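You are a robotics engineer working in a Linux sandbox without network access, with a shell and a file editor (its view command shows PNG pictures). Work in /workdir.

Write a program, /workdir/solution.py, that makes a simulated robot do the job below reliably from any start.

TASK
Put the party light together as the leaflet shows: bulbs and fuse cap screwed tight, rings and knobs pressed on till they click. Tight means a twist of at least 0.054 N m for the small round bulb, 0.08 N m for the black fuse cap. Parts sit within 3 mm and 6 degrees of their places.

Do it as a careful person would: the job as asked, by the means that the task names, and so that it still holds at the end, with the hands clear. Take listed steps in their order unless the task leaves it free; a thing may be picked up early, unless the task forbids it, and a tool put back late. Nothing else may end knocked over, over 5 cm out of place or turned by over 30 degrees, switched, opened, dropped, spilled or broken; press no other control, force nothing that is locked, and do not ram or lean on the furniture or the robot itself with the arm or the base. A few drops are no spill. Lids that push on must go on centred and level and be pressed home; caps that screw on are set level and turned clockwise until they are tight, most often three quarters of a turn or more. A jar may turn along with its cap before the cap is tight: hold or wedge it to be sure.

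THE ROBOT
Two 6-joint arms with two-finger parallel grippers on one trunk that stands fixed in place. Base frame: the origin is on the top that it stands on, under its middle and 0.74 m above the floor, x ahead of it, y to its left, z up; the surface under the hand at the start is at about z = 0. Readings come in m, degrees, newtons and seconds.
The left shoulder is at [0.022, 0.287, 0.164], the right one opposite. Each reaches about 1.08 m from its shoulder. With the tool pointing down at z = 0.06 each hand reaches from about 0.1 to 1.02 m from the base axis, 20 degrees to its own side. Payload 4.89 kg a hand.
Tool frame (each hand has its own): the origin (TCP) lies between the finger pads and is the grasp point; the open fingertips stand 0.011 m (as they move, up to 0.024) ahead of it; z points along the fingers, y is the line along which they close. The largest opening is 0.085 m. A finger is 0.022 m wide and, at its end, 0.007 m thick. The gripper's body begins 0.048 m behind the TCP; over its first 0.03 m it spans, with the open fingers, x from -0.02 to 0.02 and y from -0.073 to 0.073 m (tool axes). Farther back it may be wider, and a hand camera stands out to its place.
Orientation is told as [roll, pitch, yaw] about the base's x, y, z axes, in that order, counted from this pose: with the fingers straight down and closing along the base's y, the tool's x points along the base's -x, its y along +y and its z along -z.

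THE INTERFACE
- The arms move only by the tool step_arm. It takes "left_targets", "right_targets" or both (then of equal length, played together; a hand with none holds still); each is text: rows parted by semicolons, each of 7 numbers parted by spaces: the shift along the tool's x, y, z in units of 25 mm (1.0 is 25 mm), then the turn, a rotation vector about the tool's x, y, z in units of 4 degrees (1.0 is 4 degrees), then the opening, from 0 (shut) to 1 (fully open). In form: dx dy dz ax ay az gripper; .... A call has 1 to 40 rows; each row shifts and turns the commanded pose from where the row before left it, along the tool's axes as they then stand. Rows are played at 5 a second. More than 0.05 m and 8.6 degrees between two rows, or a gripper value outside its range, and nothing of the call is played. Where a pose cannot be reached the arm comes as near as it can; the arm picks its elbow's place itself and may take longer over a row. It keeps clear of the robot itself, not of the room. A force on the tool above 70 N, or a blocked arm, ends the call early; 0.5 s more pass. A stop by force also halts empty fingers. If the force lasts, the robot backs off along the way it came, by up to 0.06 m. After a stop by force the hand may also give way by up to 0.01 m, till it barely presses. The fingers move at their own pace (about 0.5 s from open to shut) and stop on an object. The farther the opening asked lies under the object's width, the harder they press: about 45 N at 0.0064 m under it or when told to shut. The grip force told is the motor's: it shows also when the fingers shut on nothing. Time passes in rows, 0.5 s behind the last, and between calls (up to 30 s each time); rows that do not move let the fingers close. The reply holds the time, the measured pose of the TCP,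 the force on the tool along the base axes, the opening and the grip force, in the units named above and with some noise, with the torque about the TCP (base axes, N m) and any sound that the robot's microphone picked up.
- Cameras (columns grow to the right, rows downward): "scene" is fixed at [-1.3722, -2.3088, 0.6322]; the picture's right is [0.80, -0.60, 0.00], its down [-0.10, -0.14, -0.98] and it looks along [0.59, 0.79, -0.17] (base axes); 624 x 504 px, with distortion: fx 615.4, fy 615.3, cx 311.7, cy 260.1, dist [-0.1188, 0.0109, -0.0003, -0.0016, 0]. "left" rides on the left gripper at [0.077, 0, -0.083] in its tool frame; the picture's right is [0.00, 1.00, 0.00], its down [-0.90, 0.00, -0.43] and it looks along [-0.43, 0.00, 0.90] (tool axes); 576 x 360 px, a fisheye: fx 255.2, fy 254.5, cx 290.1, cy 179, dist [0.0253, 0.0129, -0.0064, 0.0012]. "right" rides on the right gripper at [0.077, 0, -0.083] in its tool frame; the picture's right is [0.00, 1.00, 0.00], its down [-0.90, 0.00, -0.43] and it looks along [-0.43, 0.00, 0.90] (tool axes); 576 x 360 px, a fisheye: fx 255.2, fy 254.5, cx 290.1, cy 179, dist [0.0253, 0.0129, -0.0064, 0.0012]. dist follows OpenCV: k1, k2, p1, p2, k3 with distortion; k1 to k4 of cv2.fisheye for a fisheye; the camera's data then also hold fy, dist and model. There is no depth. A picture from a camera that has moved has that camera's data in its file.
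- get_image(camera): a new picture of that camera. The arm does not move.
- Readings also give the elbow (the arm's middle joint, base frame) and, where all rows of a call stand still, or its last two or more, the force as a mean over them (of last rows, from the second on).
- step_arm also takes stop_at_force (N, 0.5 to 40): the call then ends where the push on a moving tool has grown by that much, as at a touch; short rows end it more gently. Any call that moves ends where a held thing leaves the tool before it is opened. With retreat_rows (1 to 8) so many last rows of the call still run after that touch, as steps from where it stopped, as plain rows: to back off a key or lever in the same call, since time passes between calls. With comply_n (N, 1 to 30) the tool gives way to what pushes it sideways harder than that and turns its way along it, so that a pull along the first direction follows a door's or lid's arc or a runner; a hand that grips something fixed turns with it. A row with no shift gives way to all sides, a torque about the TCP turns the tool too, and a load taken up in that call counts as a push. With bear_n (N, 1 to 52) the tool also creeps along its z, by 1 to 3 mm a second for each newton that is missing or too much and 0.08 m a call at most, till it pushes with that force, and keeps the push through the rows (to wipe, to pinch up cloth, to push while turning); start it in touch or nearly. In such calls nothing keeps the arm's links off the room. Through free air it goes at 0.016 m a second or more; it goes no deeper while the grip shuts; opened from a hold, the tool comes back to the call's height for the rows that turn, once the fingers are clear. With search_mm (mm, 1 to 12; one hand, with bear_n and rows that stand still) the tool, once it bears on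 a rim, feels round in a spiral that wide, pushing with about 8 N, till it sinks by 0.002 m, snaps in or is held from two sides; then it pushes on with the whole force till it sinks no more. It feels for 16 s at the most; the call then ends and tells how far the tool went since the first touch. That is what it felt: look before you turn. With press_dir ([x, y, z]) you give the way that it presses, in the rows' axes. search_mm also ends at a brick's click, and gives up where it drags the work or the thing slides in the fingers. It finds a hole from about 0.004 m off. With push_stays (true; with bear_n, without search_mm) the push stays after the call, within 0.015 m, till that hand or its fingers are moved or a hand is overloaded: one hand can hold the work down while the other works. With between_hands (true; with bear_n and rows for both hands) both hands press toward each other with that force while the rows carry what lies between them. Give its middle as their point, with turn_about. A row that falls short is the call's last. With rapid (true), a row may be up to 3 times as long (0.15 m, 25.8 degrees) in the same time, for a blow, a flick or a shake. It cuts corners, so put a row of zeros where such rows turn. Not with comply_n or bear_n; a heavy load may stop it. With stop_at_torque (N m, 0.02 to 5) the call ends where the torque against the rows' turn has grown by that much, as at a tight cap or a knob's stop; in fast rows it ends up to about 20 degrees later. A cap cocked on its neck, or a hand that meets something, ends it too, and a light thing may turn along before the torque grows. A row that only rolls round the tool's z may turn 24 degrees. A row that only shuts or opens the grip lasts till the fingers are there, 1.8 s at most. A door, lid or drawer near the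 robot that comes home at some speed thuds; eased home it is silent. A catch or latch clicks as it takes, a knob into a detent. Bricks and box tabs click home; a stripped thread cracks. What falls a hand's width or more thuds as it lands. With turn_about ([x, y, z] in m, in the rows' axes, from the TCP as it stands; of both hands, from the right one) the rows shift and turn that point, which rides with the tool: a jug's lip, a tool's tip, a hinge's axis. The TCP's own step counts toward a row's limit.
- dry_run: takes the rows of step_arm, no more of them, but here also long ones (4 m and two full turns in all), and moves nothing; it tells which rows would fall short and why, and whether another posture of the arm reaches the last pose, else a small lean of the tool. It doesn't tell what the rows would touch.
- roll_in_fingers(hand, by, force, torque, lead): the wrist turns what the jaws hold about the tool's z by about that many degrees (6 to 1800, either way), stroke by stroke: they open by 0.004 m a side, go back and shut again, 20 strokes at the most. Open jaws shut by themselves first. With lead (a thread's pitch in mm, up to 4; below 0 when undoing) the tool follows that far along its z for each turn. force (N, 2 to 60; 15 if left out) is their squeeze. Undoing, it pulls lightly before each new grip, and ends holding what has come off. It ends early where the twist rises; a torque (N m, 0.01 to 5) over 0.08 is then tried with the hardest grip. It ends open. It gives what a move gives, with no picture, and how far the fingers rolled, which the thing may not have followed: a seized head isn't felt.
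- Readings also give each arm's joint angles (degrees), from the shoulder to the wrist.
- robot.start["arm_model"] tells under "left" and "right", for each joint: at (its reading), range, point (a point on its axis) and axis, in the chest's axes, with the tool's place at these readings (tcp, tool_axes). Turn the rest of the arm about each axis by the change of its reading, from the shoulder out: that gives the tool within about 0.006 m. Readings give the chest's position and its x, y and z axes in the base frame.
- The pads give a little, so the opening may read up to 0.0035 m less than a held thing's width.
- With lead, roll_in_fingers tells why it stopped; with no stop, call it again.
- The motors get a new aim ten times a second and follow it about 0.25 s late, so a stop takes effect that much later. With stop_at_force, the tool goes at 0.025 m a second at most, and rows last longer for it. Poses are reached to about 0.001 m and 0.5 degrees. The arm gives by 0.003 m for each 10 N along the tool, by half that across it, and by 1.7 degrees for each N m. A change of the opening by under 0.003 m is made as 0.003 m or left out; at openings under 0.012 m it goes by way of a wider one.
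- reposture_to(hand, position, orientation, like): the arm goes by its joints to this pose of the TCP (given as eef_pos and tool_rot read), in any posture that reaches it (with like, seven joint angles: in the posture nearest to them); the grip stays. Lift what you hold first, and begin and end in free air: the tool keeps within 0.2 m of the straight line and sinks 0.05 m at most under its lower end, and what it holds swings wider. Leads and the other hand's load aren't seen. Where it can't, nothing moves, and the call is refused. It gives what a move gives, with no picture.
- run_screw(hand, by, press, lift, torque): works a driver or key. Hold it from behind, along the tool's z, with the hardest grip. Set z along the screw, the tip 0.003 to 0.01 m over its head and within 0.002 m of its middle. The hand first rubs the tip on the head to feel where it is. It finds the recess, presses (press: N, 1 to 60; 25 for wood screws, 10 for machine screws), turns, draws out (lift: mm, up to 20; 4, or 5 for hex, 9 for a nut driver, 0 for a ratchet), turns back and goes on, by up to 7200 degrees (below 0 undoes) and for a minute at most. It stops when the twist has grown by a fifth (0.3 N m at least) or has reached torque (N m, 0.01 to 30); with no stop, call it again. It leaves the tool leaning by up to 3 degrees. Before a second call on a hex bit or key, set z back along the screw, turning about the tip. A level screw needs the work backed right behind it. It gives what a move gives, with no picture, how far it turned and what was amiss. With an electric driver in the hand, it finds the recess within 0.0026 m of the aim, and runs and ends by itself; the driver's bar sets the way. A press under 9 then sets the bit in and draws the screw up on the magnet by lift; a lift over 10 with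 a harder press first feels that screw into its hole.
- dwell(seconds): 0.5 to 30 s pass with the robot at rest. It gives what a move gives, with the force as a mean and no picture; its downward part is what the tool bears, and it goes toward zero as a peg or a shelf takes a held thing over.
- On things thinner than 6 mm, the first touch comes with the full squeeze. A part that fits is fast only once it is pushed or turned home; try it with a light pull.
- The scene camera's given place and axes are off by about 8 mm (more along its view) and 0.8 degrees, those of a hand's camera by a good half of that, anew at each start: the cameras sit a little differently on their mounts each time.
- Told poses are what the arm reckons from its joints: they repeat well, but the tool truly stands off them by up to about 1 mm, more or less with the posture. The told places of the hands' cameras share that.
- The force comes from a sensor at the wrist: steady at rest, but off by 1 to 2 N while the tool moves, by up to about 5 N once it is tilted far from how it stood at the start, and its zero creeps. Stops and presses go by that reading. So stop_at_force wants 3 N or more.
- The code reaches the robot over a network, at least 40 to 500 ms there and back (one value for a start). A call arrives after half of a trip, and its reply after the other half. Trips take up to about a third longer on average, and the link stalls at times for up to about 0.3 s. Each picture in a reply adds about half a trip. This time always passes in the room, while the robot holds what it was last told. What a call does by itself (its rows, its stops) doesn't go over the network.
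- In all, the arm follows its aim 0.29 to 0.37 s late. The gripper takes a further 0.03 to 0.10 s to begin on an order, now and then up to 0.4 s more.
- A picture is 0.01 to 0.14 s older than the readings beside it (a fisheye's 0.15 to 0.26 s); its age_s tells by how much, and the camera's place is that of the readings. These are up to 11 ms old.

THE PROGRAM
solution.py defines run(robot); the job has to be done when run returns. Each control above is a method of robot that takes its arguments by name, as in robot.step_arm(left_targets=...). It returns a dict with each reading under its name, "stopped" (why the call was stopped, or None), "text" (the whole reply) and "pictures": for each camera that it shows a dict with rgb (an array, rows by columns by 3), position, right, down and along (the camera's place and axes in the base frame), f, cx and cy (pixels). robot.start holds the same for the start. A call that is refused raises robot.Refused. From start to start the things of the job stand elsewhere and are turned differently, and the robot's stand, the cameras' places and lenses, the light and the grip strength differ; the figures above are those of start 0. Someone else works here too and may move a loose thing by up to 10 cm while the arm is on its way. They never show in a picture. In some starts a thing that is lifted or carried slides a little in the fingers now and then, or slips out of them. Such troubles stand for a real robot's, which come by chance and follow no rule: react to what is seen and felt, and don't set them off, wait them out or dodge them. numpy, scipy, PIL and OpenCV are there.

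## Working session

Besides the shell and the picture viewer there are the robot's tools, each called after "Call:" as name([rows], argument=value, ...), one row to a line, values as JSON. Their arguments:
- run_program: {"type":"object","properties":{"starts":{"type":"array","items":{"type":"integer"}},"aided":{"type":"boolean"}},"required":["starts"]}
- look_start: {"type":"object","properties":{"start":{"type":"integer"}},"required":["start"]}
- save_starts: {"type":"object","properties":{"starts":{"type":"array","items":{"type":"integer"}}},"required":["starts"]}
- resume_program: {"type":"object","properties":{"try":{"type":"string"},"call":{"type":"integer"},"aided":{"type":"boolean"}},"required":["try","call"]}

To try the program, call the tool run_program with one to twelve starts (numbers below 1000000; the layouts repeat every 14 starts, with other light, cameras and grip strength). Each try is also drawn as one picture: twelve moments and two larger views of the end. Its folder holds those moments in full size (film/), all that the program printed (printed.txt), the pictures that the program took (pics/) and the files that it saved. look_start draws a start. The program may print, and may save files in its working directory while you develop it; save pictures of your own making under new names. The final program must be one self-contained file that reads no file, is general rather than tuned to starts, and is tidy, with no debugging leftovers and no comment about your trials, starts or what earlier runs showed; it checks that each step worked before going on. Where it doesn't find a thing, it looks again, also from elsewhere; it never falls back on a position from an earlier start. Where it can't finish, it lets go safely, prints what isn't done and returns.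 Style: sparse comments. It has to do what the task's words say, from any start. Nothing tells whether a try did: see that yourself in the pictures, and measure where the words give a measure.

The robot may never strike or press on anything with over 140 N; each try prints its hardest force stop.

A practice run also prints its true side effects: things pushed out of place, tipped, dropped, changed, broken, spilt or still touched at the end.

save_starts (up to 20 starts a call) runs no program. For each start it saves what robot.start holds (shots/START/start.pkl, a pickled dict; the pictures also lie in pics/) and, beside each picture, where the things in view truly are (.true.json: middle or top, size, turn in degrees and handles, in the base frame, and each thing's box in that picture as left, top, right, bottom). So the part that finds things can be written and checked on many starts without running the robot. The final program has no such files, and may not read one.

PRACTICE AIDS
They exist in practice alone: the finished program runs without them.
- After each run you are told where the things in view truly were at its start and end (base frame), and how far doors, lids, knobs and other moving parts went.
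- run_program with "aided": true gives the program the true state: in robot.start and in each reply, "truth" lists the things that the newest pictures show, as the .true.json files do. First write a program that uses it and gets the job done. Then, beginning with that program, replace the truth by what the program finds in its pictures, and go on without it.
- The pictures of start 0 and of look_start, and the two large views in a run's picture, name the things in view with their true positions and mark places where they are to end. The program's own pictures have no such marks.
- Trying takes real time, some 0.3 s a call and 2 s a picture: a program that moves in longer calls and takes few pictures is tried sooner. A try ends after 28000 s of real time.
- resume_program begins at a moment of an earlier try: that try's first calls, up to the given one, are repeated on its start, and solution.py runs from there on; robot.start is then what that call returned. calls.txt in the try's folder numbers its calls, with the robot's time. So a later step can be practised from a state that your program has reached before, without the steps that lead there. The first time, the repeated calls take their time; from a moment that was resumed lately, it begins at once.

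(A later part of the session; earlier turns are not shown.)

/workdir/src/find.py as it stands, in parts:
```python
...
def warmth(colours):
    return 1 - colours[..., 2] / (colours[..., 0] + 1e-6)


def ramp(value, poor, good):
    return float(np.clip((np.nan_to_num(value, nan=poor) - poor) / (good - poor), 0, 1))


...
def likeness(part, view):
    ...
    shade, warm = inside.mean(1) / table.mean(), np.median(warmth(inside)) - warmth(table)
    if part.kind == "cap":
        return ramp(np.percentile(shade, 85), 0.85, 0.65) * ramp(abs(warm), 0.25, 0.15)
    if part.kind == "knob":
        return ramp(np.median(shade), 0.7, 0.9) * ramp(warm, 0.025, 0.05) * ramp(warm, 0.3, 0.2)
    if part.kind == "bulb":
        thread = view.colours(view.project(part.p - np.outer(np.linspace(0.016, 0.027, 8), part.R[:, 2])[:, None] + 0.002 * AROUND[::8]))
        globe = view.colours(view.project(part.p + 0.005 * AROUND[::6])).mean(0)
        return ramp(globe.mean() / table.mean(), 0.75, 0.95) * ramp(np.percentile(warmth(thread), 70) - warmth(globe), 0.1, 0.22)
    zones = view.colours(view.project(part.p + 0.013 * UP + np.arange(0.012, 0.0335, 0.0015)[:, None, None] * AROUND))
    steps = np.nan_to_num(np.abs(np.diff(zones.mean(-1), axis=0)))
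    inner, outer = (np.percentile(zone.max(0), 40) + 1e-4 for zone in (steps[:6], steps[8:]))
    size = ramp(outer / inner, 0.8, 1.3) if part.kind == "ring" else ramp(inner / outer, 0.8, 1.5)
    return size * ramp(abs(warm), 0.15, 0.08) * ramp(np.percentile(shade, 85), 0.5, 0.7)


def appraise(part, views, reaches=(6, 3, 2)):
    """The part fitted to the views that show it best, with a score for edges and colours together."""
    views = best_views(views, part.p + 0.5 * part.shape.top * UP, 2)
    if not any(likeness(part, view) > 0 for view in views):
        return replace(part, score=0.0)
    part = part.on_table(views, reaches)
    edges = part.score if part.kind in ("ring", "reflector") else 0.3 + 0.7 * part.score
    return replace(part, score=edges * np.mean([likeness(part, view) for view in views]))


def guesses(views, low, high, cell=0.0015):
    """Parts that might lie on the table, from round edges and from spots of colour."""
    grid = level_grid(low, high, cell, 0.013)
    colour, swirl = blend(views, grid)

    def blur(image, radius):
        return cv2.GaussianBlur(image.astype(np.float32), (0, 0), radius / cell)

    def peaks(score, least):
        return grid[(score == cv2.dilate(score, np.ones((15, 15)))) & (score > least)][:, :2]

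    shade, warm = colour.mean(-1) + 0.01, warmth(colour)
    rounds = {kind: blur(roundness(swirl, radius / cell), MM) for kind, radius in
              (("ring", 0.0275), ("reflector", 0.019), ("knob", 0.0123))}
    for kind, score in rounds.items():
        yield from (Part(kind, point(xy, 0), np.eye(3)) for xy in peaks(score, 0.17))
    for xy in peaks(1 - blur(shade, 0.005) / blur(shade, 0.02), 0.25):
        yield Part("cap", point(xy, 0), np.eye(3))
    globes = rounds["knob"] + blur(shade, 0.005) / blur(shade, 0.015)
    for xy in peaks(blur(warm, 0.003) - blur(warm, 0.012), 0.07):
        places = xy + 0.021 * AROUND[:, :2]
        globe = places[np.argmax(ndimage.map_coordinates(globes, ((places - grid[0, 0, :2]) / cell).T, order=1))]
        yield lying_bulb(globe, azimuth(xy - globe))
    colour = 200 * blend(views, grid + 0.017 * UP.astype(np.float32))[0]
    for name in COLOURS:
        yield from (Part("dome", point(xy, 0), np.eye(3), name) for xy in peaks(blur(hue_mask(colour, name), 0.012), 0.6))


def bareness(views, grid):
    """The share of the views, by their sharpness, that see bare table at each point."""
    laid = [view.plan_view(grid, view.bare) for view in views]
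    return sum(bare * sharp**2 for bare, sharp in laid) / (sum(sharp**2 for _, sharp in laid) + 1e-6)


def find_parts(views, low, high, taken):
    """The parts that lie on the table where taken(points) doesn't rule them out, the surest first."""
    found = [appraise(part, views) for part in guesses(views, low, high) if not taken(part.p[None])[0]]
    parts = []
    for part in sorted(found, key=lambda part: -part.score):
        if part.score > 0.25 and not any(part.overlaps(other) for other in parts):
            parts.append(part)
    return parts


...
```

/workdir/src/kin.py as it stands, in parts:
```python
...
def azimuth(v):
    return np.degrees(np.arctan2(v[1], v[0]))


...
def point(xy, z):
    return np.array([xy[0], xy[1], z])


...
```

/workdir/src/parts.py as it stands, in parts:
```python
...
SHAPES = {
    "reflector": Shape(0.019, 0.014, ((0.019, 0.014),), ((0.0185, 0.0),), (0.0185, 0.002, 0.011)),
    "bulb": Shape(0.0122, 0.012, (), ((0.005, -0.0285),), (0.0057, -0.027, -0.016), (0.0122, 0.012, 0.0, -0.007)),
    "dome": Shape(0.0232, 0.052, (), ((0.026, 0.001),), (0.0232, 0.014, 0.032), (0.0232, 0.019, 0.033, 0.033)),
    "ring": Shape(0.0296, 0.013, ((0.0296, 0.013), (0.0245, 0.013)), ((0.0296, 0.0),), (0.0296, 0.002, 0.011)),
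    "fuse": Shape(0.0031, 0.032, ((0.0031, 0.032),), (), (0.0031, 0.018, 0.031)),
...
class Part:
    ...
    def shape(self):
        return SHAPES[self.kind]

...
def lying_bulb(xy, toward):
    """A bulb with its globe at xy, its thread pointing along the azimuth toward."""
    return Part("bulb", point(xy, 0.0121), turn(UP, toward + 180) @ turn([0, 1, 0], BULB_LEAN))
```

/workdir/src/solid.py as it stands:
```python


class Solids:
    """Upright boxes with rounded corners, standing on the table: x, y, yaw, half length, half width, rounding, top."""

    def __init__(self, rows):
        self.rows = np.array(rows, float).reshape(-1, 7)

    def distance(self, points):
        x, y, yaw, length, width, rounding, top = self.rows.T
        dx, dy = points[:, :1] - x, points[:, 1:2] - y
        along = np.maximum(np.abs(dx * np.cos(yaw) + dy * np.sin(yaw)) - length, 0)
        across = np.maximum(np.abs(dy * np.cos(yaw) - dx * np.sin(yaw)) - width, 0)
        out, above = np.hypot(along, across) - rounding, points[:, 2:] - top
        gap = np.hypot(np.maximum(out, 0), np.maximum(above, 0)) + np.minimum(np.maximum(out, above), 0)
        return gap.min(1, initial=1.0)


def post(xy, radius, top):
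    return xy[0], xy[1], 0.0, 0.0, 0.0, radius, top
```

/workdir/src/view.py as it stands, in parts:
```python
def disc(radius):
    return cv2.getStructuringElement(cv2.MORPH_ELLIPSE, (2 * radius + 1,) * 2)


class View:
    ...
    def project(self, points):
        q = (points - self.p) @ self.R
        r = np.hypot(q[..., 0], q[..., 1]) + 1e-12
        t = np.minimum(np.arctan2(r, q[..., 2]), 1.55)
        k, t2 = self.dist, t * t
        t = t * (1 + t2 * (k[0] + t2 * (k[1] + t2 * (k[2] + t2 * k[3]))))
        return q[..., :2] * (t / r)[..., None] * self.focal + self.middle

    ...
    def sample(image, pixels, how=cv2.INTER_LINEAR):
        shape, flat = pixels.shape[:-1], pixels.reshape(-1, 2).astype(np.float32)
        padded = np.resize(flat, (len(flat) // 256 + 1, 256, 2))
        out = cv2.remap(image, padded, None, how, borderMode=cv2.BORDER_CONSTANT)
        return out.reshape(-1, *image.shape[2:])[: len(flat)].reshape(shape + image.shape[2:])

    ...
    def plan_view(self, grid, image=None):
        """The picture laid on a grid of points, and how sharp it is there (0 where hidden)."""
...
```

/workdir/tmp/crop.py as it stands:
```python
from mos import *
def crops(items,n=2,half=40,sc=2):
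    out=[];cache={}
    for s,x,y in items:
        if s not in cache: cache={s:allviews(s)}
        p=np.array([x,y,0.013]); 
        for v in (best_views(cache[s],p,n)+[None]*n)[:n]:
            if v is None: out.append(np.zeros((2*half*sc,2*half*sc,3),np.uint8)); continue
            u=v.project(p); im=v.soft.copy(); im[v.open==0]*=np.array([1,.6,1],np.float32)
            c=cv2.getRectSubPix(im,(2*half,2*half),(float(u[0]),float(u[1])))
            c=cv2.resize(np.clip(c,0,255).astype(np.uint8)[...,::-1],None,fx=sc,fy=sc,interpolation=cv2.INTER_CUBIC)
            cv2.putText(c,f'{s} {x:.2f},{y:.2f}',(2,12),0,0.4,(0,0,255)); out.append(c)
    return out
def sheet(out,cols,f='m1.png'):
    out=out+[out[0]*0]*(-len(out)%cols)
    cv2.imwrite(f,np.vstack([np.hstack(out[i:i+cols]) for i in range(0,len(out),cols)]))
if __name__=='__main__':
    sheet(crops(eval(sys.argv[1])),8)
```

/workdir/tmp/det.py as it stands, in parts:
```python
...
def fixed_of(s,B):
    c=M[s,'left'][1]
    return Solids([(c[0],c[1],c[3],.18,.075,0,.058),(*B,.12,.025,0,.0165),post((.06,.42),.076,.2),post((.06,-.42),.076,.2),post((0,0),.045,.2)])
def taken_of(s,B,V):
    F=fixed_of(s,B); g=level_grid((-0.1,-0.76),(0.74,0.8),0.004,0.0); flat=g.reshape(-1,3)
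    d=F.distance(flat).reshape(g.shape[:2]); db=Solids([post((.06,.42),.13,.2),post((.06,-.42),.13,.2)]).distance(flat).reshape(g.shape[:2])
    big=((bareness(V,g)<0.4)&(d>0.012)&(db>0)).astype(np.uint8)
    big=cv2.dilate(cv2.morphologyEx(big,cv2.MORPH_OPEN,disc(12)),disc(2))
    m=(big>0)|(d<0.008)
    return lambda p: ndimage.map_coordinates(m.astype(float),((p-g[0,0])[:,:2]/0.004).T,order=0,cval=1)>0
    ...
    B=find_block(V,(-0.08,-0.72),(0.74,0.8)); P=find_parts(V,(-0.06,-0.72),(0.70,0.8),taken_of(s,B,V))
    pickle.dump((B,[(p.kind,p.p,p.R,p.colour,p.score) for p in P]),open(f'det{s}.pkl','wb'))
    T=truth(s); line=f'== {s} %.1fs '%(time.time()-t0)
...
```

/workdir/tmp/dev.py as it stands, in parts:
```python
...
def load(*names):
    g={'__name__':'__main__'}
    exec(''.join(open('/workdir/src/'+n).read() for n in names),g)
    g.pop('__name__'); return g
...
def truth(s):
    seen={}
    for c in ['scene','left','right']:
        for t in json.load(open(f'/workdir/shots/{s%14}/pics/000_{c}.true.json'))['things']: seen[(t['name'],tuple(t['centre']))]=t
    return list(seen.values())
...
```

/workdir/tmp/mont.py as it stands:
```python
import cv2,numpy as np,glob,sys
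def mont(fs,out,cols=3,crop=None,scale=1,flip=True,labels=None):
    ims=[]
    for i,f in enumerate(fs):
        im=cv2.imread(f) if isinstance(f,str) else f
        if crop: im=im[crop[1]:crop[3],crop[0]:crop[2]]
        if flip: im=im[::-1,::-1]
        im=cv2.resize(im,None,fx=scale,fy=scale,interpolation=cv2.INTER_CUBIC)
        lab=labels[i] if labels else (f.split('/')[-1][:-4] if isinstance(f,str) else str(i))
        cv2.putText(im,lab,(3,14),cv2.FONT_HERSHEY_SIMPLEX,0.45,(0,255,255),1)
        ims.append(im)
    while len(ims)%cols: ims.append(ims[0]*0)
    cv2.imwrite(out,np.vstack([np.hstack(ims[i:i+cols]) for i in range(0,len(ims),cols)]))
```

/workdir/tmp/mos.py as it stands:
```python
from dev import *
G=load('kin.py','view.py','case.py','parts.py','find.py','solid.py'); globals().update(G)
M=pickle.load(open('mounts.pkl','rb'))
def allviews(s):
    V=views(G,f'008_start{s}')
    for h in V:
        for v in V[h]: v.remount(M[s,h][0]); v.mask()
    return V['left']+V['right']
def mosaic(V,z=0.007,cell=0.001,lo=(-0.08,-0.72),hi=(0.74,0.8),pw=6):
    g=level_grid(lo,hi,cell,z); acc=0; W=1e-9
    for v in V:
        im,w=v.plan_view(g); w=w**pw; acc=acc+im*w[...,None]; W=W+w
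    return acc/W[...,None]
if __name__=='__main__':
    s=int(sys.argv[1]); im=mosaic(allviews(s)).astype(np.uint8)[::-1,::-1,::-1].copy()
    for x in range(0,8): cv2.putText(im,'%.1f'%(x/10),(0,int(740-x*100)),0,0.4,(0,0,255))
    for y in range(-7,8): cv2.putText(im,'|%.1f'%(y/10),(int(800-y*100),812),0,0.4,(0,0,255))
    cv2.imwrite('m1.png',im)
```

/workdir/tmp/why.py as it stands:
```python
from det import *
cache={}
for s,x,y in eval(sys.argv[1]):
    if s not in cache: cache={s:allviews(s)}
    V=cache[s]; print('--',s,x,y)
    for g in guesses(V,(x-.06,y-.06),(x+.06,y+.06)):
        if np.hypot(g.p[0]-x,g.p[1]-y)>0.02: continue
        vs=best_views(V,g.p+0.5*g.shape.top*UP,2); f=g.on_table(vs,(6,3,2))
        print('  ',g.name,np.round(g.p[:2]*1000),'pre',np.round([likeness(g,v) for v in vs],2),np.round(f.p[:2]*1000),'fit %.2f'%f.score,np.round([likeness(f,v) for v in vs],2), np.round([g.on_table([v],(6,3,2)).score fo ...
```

```bash
cd /workdir/src; python3 - <<'EOF'
f=open('find.py').read()
f=f.replace("if not taken(part.p[None])[0]]","if not taken(part.p - np.outer([0, 0.02], part.R[:, 2])).any()]")
open('find.py','w').write(f)
EOF
cd ../tmp; (python3 det.py 0 1 3 5 > a.txt 2>&1 &  python3 det.py 7 9 10 11 > b.txt 2>&1; wait); cat a.txt b.txt | cut -c1-260; for s in 5 7 9 11; do python3 t.py $s /dev/null 2>/dev/null; done; cat > t.py <<'EOF'
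from det import *
out=[]
for s in map(int,sys.argv[1:]):
    V=allviews(s); im=mosaic(V,cell=0.002,z=0.012).astype(np.uint8)[::-1,::-1,::-1].copy()
    B,P=pickle.load(open(f'det{s}.pkl','rb'))
    for k,p,R,c,sc in P:
        u=(int((0.8-p[1])/0.002),int((0.74-p[0])/0.002)); cv2.putText(im,k[:2]+'%d'%(sc*100),(u[0]+10,u[1]-8),0,0.33,(0,0,255))
    out.append(im)
cv2.imwrite('m1.png',np.vstack([np.hstack(out[i:i+2]) for i in range(0,len(out),2)]))
EOF
python3 t.py 5 7 9 11
```

```text
== 0 10.4s  refl: 80' 80' 54' (0.35,0.36)45' |(0.16,-0.53)27 bulb: 75' 69' 56 (0.06,0.19)34 dome: 97' 95' 92' 87' ring: 86' 61 60' (0.04,-0.30)44' cap: 89 knob: 91 90
== 1 11.1s  refl: 59' 58' (0.19,0.39)35' (0.41,0.59)31[7] |(0.63,0.34)25 bulb: 69' 67' 60' 58' |(0.27,0.04)36 (0.36,0.04)34 (0.19,0.04)32 dome: 96' 90' 82' 80' ring: 51 (0.30,-0.33)48' (0.30,-0.07)44' (0.57,-0.23)35[6] cap: 74 |(0.04,0.20)44 (0.58,-0.39)28 (0.
== 3 8.9s  refl: 55' (0.29,0.34)46[3] (0.16,0.53)44' (0.14,0.15)44[4] |(0.42,-0.11)27 bulb: 72 66' 58' (0.13,-0.07)46' dome: 94' 92' 89' 50' ring: 85 81' 81' 67' cap: 83 |(0.37,0.47)49 knob: 91 89
== 5 9.2s  refl: 65' 57' 52' (0.44,0.26)47' bulb: 81 72' 70' (0.25,0.34)38 dome: 93' 91' 89' 88' ring: 76' 68 68' 63' cap: 89 |(0.62,-0.41)26 knob: 92 91
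== 7 9.4s  refl: 66' 62' 62' 56' bulb: 70' 67' 60' (0.32,0.34)37 dome: 97' 92' 91' 91' ring: 74' 73' 64 59' cap: 98 knob: 92 91
== 9 9.2s  refl: 78' 63' 58' (0.17,0.38)48' |(0.52,0.75)29 (0.08,0.10)26 bulb: 81' 72 65' (0.26,0.35)36 dome: 98' 91' 88' 84' ring: 77' 76 75' 70' cap: 82 |(0.59,-0.41)31 knob: 89 84
== 10 9.3s  refl: 68' 63' (0.34,0.36)46' (0.24,0.54)45' bulb: 74 74' 69' 59' |(0.20,0.43)43 (0.09,0.28)30 dome: 93' 89' 87 79' ring: 79' 67' 63' 60' cap: 89 knob: 90 87
== 11 8.8s  refl: 62' 59' 50' MISSING bulb: 81' 72 65' (0.50,-0.34)42' |(0.29,0.47)36 dome: 99' 95' 91' 88' ring: 75' 73 70' 65' |(0.48,0.64)25 cap: 85 |(0.03,0.28)52 knob: 86 86
[ 0.23490006 -0.23028506  1.49403641] 0.6316721337473291 [np.float32(0.51123345), np.float32(0.39035654)]
[ 0.23493206 -0.23024102  4.63585711] 0.7036593098285769 [np.float32(0.39273137), np.float32(0.5135731)]
[ 0.23493206 -0.23024102  4.63585711]
[ 0.22273988 -0.24131454 -1.57598183] 0.7378189628457724 [np.float32(0.36269963), np.float32(0.47602248)]
[ 0.2227026  -0.24131351  1.56528081] 0.6695055045010462 [np.float32(0.47759655), np.float32(0.36295283)]
[ 0.22273988 -0.24131454 -1.57598183]
[ 0.23490006 -0.23028506  1.49403641] 0.6316721337473291 [np.float32(0.51123345), np.float32(0.39035654)]
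[ 0.23493206 -0.23024102  4.63585711] 0.7036593098285769 [np.float32(0.39273137), np.float32(0.5135731)]
[ 0.23493206 -0.23024102  4.63585711]
[ 0.22273988 -0.24131454 -1.57598183] 0.7378189628457724 [np.float32(0.36269963), np.float32(0.47602248)]
[ 0.2227026  -0.24131351  1.56528081] 0.6695055045010462 [np.float32(0.47759655), np.float32(0.36295283)]
[ 0.22273988 -0.24131454 -1.57598183]
[ 0.23490006 -0.23028506  1.49403641] 0.6316721337473291 [np.float32(0.51123345), np.float32(0.39035654)]
[ 0.23493206 -0.23024102  4.63585711] 0.7036593098285769 [np.float32(0.39273137), np.float32(0.5135731)]
[ 0.23493206 -0.23024102  4.63585711]
[ 0.22273988 -0.24131454 -1.57598183] 0.7378189628457724 [np.float32(0.36269963), np.float32(0.47602248)]
[ 0.2227026  -0.24131351  1.56528081] 0.6695055045010462 [np.float32(0.47759655), np.float32(0.36295283)]
[ 0.22273988 -0.24131454 -1.57598183]
[ 0.23490006 -0.23028506  1.49403641] 0.6316721337473291 [np.float32(0.51123345), np.float32(0.39035654)]
[ 0.23493206 -0.23024102  4.63585711] 0.7036593098285769 [np.float32(0.39273137), np.float32(0.5135731)]
[ 0.23493206 -0.23024102  4.63585711]
[ 0.22273988 -0.24131454 -1.57598183] 0.7378189628457724 [np.float32(0.36269963), np.float32(0.47602248)]
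[ 0.2227026  -0.24131351  1.56528081] 0.6695055045010462 [np.float32(0.47759655), np.float32(0.36295283)]
[ 0.22273988 -0.24131454 -1.57598183]
```

View /workdir/tmp/m1.png

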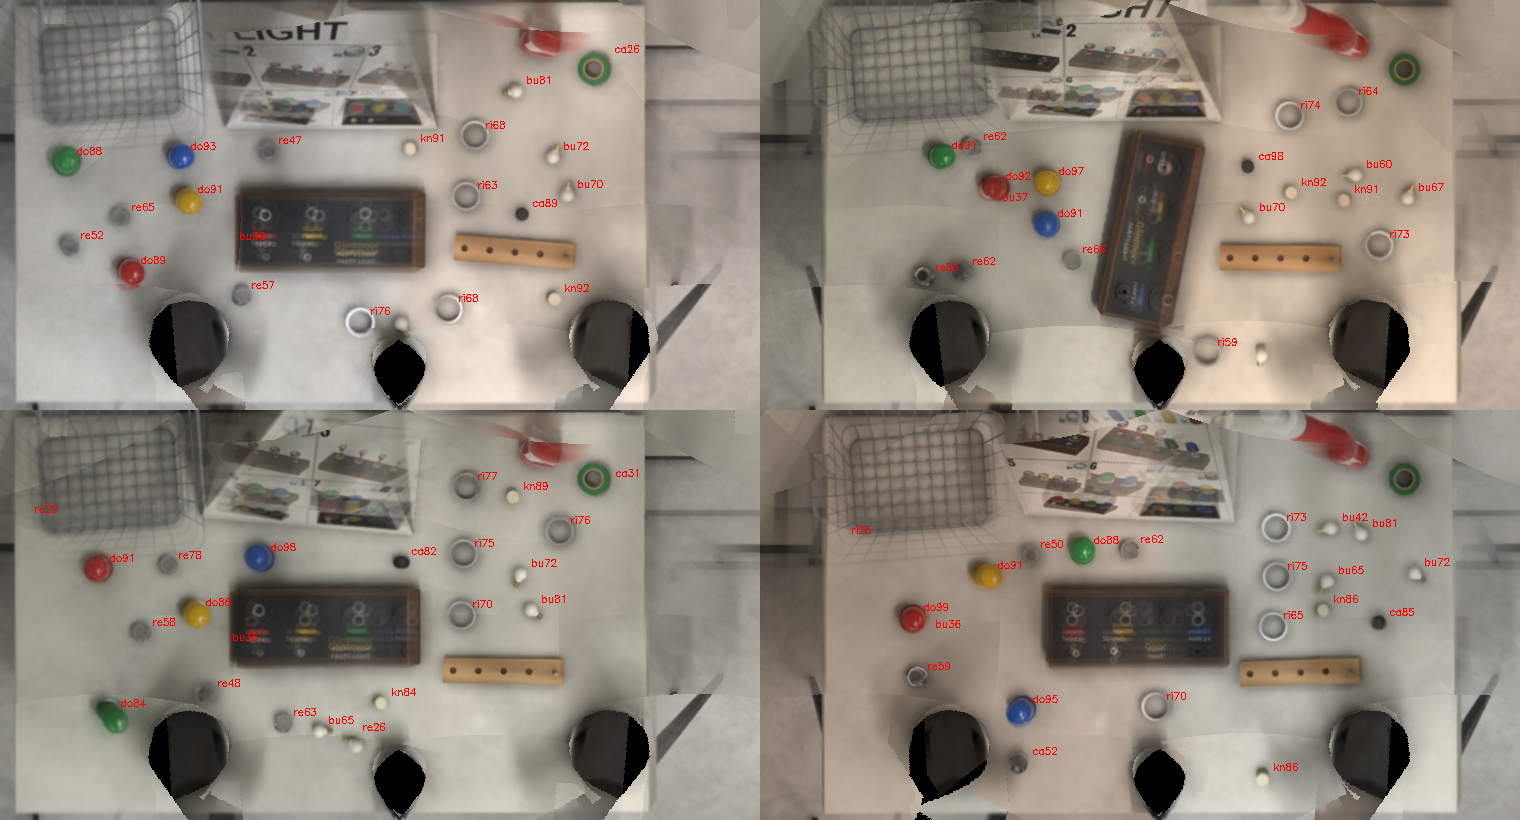

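```bash
cd /workdir/tmp; python3 why.py "[(5,0.093,-0.005),(7,0.03,-0.2),(9,0.07,0.088),(0,0.16,-0.32),(11,0.03,0.28),(11,0.50,-0.34)]" | grep -v ring; python3 crop.py "[(5,0.093,-0.005),(7,0.03,-0.2),(9,0.07,0.088),(0,0.16,-0.32),(11,0.03,0.28),(11,0.50,-0.34),(0,0.06,0.19),(3,0.37,0.47)]"
```

```text
-- 5 0.093 -0.005
   reflector [101.  -2.] pre [1. 1.] [98. -1.] fit 0.22 [1. 1.] [0.26 0.21]
   knob [91. -5.] pre [0. 0.] [93. -5.] fit 0.41 [0. 0.] [0.53 0.5 ]
-- 7 0.03 -0.2
   reflector [  36. -205.] pre [1. 1.] [  36. -210.] fit 0.24 [1. 1.] [0.24 0.26]
   knob [  27. -205.] pre [0. 0.] [  31. -203.] fit 0.47 [0. 0.] [0.44 0.49]
   knob [  45. -201.] pre [0. 0.] [  44. -204.] fit 0.35 [0.01 0.  ] [0.28 0.43]
   cap [  47. -201.] pre [0. 0.] [  47. -203.] fit 0.26 [0. 0.] [0.28 0.3 ]
-- 9 0.07 0.088
   reflector [56. 76.] pre [0.68 1.  ] [60. 71.] fit 0.18 [0.72 1.  ] [0.19 0.2 ]
   reflector [73. 83.] pre [1. 1.] [74. 83.] fit 0.21 [1. 1.] [0.21 0.22]
   reflector [85. 98.] pre [1. 1.] [83. 96.] fit 0.28 [1. 1.] [0.23 0.31]
   knob [64. 85.] pre [0. 0.] [69. 87.] fit 0.31 [0. 0.] [0.28 0.16]
   cap [85. 98.] pre [0.   0.11] [ 85. 100.] fit 0.22 [0.   0.14] [0.23 0.33]
   bulb [68. 89.] pre [1. 1.] [69. 87.] fit 0.45 [1. 1.] [0.42 0.34]
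-- 0 0.16 -0.32
   reflector [ 164. -317.] pre [1. 1.] [ 162. -320.] fit 0.32 [1. 1.] [0.39 0.35]
   knob [ 160. -323.] pre [0. 0.] [ 160. -320.] fit 0.41 [0. 0.] [0.47 0.41]
   bulb [ 162. -321.] pre [1. 1.] [ 163. -320.] fit 0.42 [1.   0.86] [0.46 0.41]
-- 11 0.03 0.28
   reflector [ 32. 283.] pre [0.51 0.75] [ 32. 283.] fit 0.78 [0.51 0.78] [0.86 0.69]
   knob [ 25. 277.] pre [0. 0.] [ 29. 277.] fit 0.41 [0. 0.] [0.44 0.33]
   knob [ 38. 278.] pre [0. 0.] [ 38. 278.] fit 0.42 [0. 0.] [0.37 0.43]
   cap [ 36. 283.] pre [1. 1.] [ 39. 282.] fit 0.38 [0.84 0.97] [0.39 0.39]
-- 11 0.5 -0.34
   reflector [ 502. -336.] pre [1. 1.] [ 501. -336.] fit 0.34 [1. 1.] [0.35 0.45]
   knob [ 502. -343.] pre [0. 0.] [ 502. -344.] fit 0.41 [0. 0.] [0.52 0.47]
   bulb [ 500. -343.] pre [0.87 0.54] [ 502. -342.] fit 0.46 [1.  0.7] [0.49 0.42]
```

View /workdir/tmp/m1.png

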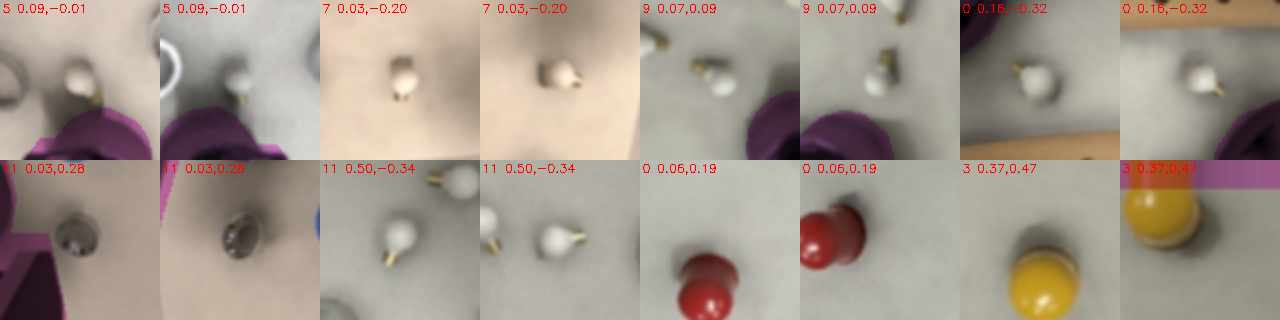

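```bash
cd /workdir/src; python3 - <<'EOF'
f=open('find.py').read()
a=f.index('    globes = rounds["knob"]'); b=f.index('    colour = 200 * blend')
f=f[:a]+'''    globes, brass = rounds["knob"] + blur(shade, 0.005) / blur(shade, 0.015), blur(warm, 0.003) - blur(warm, 0.012)
    for xy in peaks(brass, 0.07):
        yield lying_bulb(other_end(xy, globes), azimuth(xy - other_end(xy, globes)))
    for xy in peaks(rounds["knob"], 0.17):
        yield lying_bulb(xy, azimuth(other_end(xy, brass) - xy))
'''+f[b:]
f=f.replace('''    shade, warm = colour.mean(-1) + 0.01''','''    def other_end(xy, score):
        places = xy + 0.021 * AROUND[:, :2]
        return places[np.argmax(ndimage.map_coordinates(score, ((places - grid[0, 0, :2]) / cell).T, order=1))]

    shade, warm = colour.mean(-1) + 0.01''')
f=f.replace('''        return ramp(globe.mean() / table.mean(), 0.75, 0.95) * ramp(np.percentile(warmth(thread), 70) - warmth(globe), 0.1, 0.22)
''','''        red, _, blue = np.percentile(1 - thread / globe * globe[1] / thread[..., 1:2], 60, axis=(0, 1))
        return ramp(globe.mean() / table.mean(), 0.75, 0.95) * ramp(blue, 0.06, 0.15) * ramp(blue + red, 0.0, 0.05)
''')
f=f.replace("ramp(np.percentile(shade, 85), 0.5, 0.7)\n","ramp(np.percentile(shade, 85), 0.4, 0.6)\n")
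f=f.replace("else 0.3 + 0.7 * part.score","else min(1.6 * part.score, 0.3 + 0.7 * part.score)")
open('find.py','w').write(f)
EOF
cd ../tmp; sed -i 's/post((.06,-.42),.13,.2)\])/post((.06,-.42),.13,.2),post((0,0),.12,.2)])/' det.py;  (python3 det.py 0 1 2 3 4 5 > a.txt 2>&1 &  python3 det.py 6 7 8 9 10 11 > b.txt 2>&1; wait); cat a.txt b.txt | cut -c1-360
```

```text
== 0 9.6s  refl: 80' 80' 54' (0.35,0.36)45' |(0.16,-0.53)27 bulb: 75' 72' 59 (0.18,-0.34)26 dome: 97' 95' 92' 87' ring: 86' 67' 61 60' cap: 89 knob: 91 90
== 1 9.7s  refl: 59' 58' (0.19,0.39)35' (0.41,0.59)31[7] |(0.63,0.34)25 bulb: 70' 69' 61' 57' dome: 96' 90' 82' 80' ring: 51 (0.30,-0.33)48' (0.30,-0.07)44' (0.57,-0.23)35[6] cap: 74 |(0.04,0.20)33 knob: 83 78
== 2 10.1s  refl: 77' 71' 65' 62' bulb: 76' 73' 73 68' dome: 97' 92' 90' 60' ring: 77' 75' 66 50' cap: 81 knob: 86 82
== 3 8.7s  refl: 55' (0.29,0.34)46[3] (0.16,0.53)44' (0.14,0.15)44[4] |(0.42,-0.11)27 bulb: 73 66' 62' 52' dome: 94' 92' 89' 50' ring: 85 81' 81' 67' cap: 83 |(0.37,0.47)45 knob: 91 89
== 4 9.1s  refl: 62' 57' (0.26,0.40)40[4] (0.19,0.66)39[9] |(0.52,0.75)26 bulb: 74' 72' 71' 63 dome: 98' 95' 92' 81' ring: 72 70' 70' 63' cap: 86 knob: 85 84
== 5 9.0s  refl: 65' 57' 55' (0.44,0.26)47' bulb: 81 72' 70' (0.09,-0.00)45' dome: 93' 91' 89' 88' ring: 76' 68 68' 63' |(0.06,0.01)28 cap: 89 knob: 92 91
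== 6 9.4s  refl: 74' 69' 63' 62' bulb: 72' 67' 63' 55 dome: 98' 95' 95' 86' |(0.65,-0.30)29 ring: 77' 72' 68' 65 cap: 54 knob: 90 85
== 7 8.6s  refl: 66' 63' 62' 56' bulb: 70' 69' 69' MISSING dome: 97' 92' 91' 91' ring: 74' 73' 64 59' cap: 98 knob: 92 91
== 8 9.1s  refl: 69' 60[3] 58' 57[3] bulb: 87' 71 67' 67[3] dome: 92' 91' 87' 73[3] ring: 79' 78 68' 65' cap: 94 knob: 93 88
== 9 9.0s  refl: 78' 63' 58' (0.17,0.38)48' |(0.52,0.75)29 bulb: 81' 72 65' 62' dome: 98' 91' 88' 84' ring: 77' 76 75' 70' |(0.06,0.01)30 cap: 82 knob: 89 84
== 10 9.1s  refl: 68' 63' (0.34,0.36)46' (0.24,0.54)45' bulb: 74 74' 69' 61' |(0.27,-0.24)53 (0.27,-0.29)49[18] dome: 93' 89' 87 79' ring: 79' 67' 63' 60' |(0.59,-0.44)25 cap: 89 knob: 90 87
== 11 8.6s  refl: 79' 62' 59' 50' bulb: 82' 72 65' 53' dome: 99' 95' 91' 88' ring: 75' 73 70' 65' |(0.48,0.64)25 cap: 85 knob: 86 86
```

```bash
cd /workdir/src; cat > space.py <<'EOF'


ROOM_LOW, ROOM_HIGH, VOXEL = np.array([-0.1, -0.76, 0.004]), np.array([0.76, 0.84, 0.33]), 0.008
VOXELS = np.stack(np.meshgrid(*map(np.arange, ROOM_LOW, ROOM_HIGH, [VOXEL] * 3), indexing="ij"), -1).astype(np.float32)
FLOOR_PLAN = VOXELS[:, :, 0] * np.float32([1, 1, 0])


def at_voxels(field, points):
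    return ndimage.map_coordinates(field, ((points - ROOM_LOW) / VOXEL).T[: field.ndim], order=1, mode="nearest")


def strangers(views, known, radius):
    """Marks where things at least this big cover the table, other than the known ones."""
    apart = known.distance(FLOOR_PLAN.reshape(-1, 3)).reshape(FLOOR_PLAN.shape[:2]) > 0.012
    covered = (bareness(views, FLOOR_PLAN) < 0.4) & apart
    return cv2.morphologyEx(covered.astype(np.uint8), cv2.MORPH_OPEN, disc(round(radius / VOXEL))) > 0


def carve(views, feet):
    """Distance from the things on these feet: they rise and widen wherever the pictures don't look through."""
    through = sum(view.sample(view.bare, view.project(VOXELS), cv2.INTER_NEAREST).astype(int) for view in views)
    filled = through < 2
    filled[:, :, 0] = feet
    for k in range(1, filled.shape[2]):
        below = filled[:, :, k - 1]
        filled[:, :, k] &= below if k % 3 else ndimage.binary_dilation(below, np.ones((3, 3)))
    return (ndimage.distance_transform_edt(~filled) - 0.5) * VOXEL
EOF
cd ../tmp; sed -i "s/'solid.py'/'solid.py','space.py'/" mos.py; cat > t.py <<'EOF'
from det import *
out=[]
for s in map(int,sys.argv[1:]):
    V=allviews(s); 
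    B,P=pickle.load(open(f'det{s}.pkl','rb'))
    rows=list(fixed_of(s,B).rows)+[post((.06,.42),.15,.2),post((.06,-.42),.15,.2),post((0,0),.12,.2)]+[post(p,SHAPES[k].radius+0.005,0.02) for k,p,R,c,sc in P if sc>0.3]
    t0=time.time(); F=strangers(V,Solids(rows),0.024); D=carve(V,F); print(time.time()-t0)
    H=((D<0)*VOXELS[...,2]).max(2)
    im=mosaic(V,cell=0.002,z=0.0,lo=ROOM_LOW-0.003,hi=ROOM_HIGH).astype(np.uint8)[...,::-1]
    Hb=cv2.resize(H,None,fx=4,fy=4,interpolation=cv2.INTER_NEAREST)[:im.shape[0],:im.shape[1]]; im=im[:Hb.shape[0],:Hb.shape[1]]
    col=cv2.applyColorMap((Hb/0.33*255).astype(np.uint8),cv2.COLORMAP_JET)
    im=np.where(Hb[...,None]>0,im*0.4+col*0.6,im).astype(np.uint8)[::-1,::-1]
    out.append(im)
cv2.imwrite('m1.png',np.vstack([np.hstack(out[i:i+2]) for i in range(0,len(out),2)]))
EOF
python3 t.py 0 3 6 11
```

```text
1.9740111827850342
2.0061681270599365
2.010580539703369
2.007662534713745
```

View /workdir/tmp/m1.png

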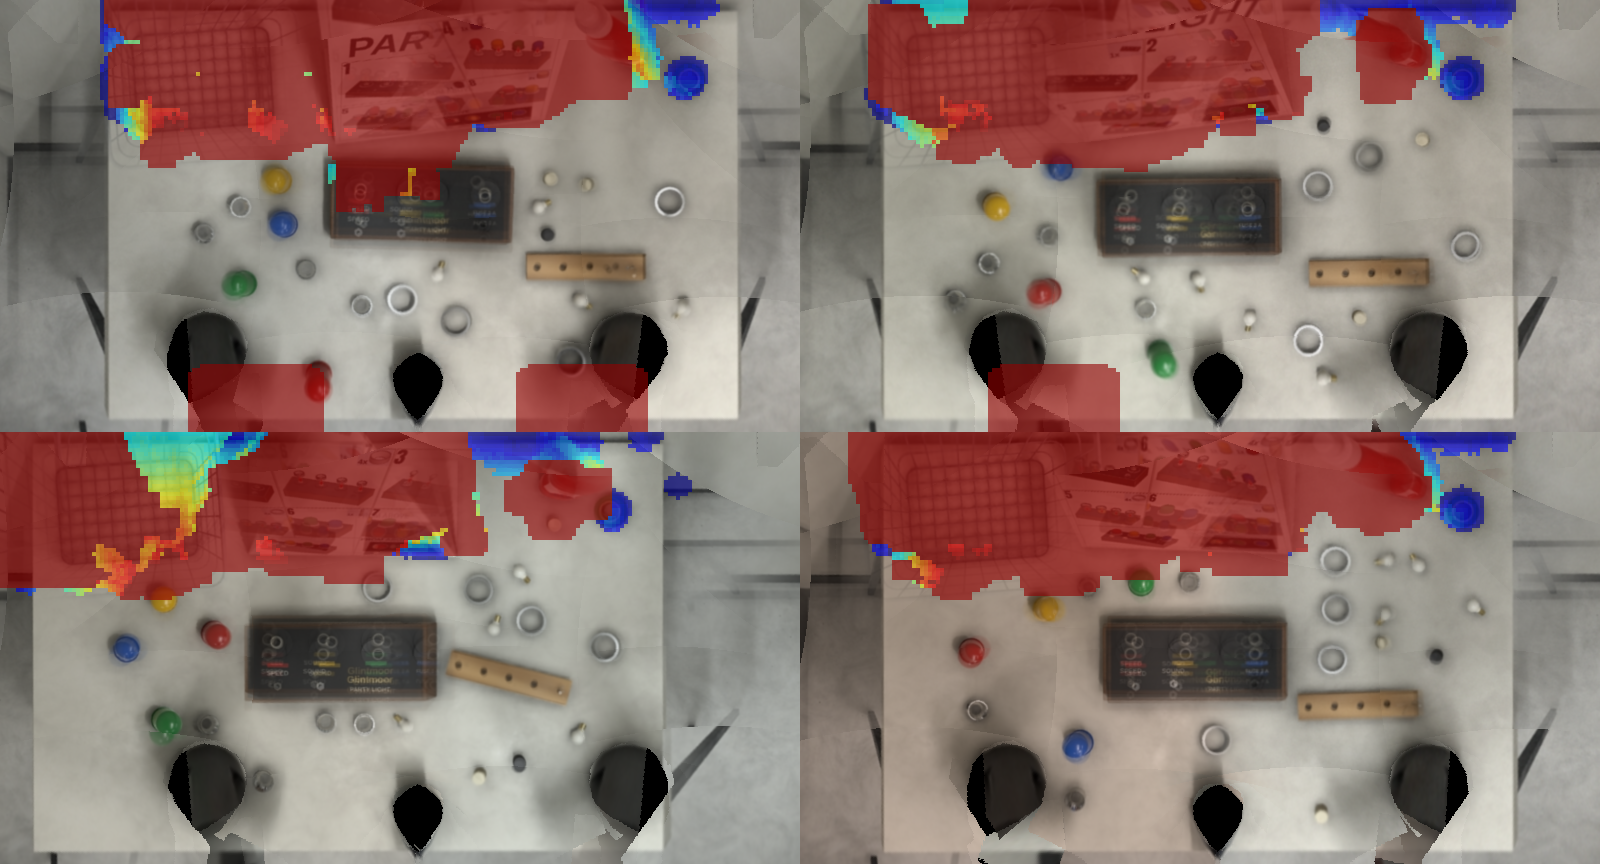

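```bash
cd /workdir/src; python3 - <<'EOF'
f=open('find.py').read()
f=f.replace('''    """The share of the views, by their sharpness, that see bare table at each point."""
    laid = [view.plan_view(grid, view.bare) for view in views]
    return sum(bare * sharp**2 for bare, sharp in laid) / (sum(sharp**2 for _, sharp in laid) + 1e-6)''','''    """The share of the views, by their sharpness, that see bare table at each point; 1 where none sees it."""
    laid = [view.plan_view(grid, view.bare) for view in views]
    return (sum(bare * sharp**2 for bare, sharp in laid) + 1e-4) / (sum(sharp**2 for _, sharp in laid) + 1e-4)''')
open('find.py','w').write(f)
s=open('space.py').read()
s=s.replace("below if k % 3 else ndimage.binary_dilation(below, np.ones((3, 3)))","ndimage.binary_dilation(below) if k in (4, 9, 14) else below")
open('space.py','w').write(s)
EOF
cd ../tmp; python3 - <<'EOF'
from dev import *
for s in (0,6):
  for t in truth(s):
    if any(k in t['name'] for k in('basket','bottle','leaflet','tape')): print(t['name'],t['centre'],t.get('size'),t.get('turn'))
EOF
python3 t.py 0 3 6 11
```

```text
2.056241035461426
2.0251731872558594
2.040015935897827
2.0176737308502197
```

View /workdir/tmp/m1.png

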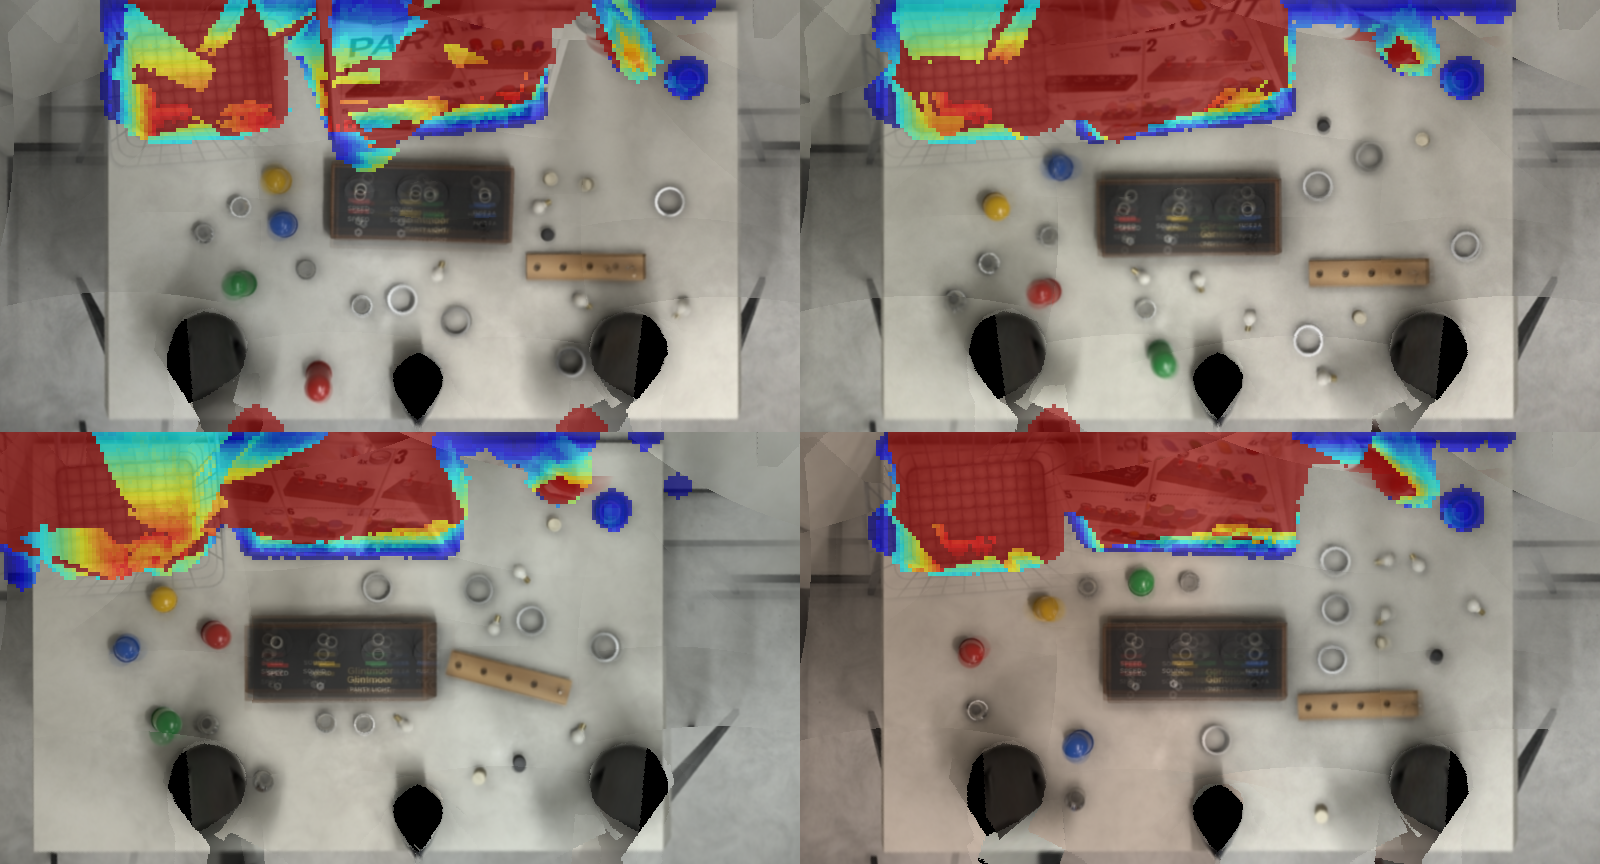

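```bash
cd /workdir; grep -h -A0 "roll" runs/01[0-8]*/printed.txt | cut -c1-420 | head -8; grep -h "^##.*roll" -A24 runs/018*/log.txt | grep -v "^left\|chest" | head -30
```

```text
3 roll r t213.8 {'by': 1440, 'force': 15, 'torque': 0.07, 'lead': 2.0} [332.  184.2 107.1] [-0.5, 0.3, -99.6] F [-0.3, 0.0, -0.1] T [0.0, -0.03, 0.0] w 0.0345 0.0 fingers rolled: 1050.0 | strokes: 7
['stopped', 'text', 'time', 'chest position', 'chest axes', 'fingers rolled', 'strokes', 'pictures']
5 roll r t233.3 {'by': 1440, 'force': 15, 'torque': 0.07, 'lead': 2.0} [332.  184.3 107.6] [0.2, -0.1, 61.4] F [-0.2, -0.1, -0.4] T [0.01, -0.02, 0.01] w 0.0345 0.0 fingers rolled: 8.0 | strokes: 2 | stopped: the twist at the wrist rose to the torque asked for
['stopped', 'text', 'time', 'chest position', 'chest axes', 'fingers rolled', 'strokes', 'pictures']
--
50 roll r t300.4 {'by': 90, 'force': 20, 'torque': 0.08, 'lead': 2.5} [331.7 184.1 107.5] [0.4, -0.1, 28.0] F [-0.1, -0.4, -0.5] T [0.05, -0.01, 0.01] w 0.0345 0.1 fingers rolled: 0.0 | strokes: 2 | stopped: the twist at the wrist rose to the torque asked for
52 roll r t312.0 {'by': 90, 'force': 20, 'torque': 0.1, 'lead': 2.5} [331.6 184.  107.8] [0.4, -0.1, 24.2] F [0.3, 0.1, -0.2] T [-0.01, 0.04, 0.02] w 0.0345 0.1 fingers rolled: 1.0 | strokes: 2 | stopped: the twist at the wrist rose to the torque asked for
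54 roll r t324.1 {'by': 90, 'force': 20, 'torque': 0.14, 'lead': 2.5} [331.5 183.9 108. ] [0.5, -0.1, 17.1] F [-0.1, 0.1, -0.5] T [0.0, -0.02, 0.0] w 0.0335 0.0 fingers rolled: 1.0 | strokes: 2 | stopped: the twist at the wrist rose to the torque asked for
## 32 roll_in_fingers {'hand': 'right', 'by': 1440, 'force': 20, 'torque': 0.15, 'lead': 2.0}
time: 472.2
right_eef_pos: [0.2584, 0.0082, 0.1034]
right_tool_rot: [0.1, -0.5, -99.1]
right_wrist_force: [-0.3, 0.1, -0.2]
right_mean force: [-0.18, 0.05, -0.77]
right_torque: [-0.02, -0.06, 0.0]
right_gripper_width: 0.0376
right_grip_force: 0.2
right_joint angles: [48.8, 6.1, 0.0, 121.8, 127.4, 90.4, 148.0]
right_elbow: [0.0841, -0.3822, 0.5872]
fingers rolled: 1060.0
strokes: 7
## 33 get_image {'camera': 'right'}
--
## 34 roll_in_fingers {'hand': 'right', 'by': 1440, 'force': 20, 'torque': 0.15, 'lead': 2.0}
time: 493.3
right_eef_pos: [0.2583, 0.0084, 0.1033]
right_tool_rot: [0.0, 0.1, 59.7]
right_wrist_force: [-0.4, -0.3, 0.2]
right_mean force: [-0.31, -0.06, 0.06]
right_torque: [0.05, -0.08, 0.0]
right_gripper_width: 0.0376
right_grip_force: 0.0
right_joint angles: [48.7, 6.0, 0.0, 122.0, 127.8, 90.0, -11.0]
right_elbow: [0.0841, -0.3822, 0.5872]
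fingers rolled: 8.0
strokes: 2
stopped: the twist at the wrist rose to the torque asked for
```

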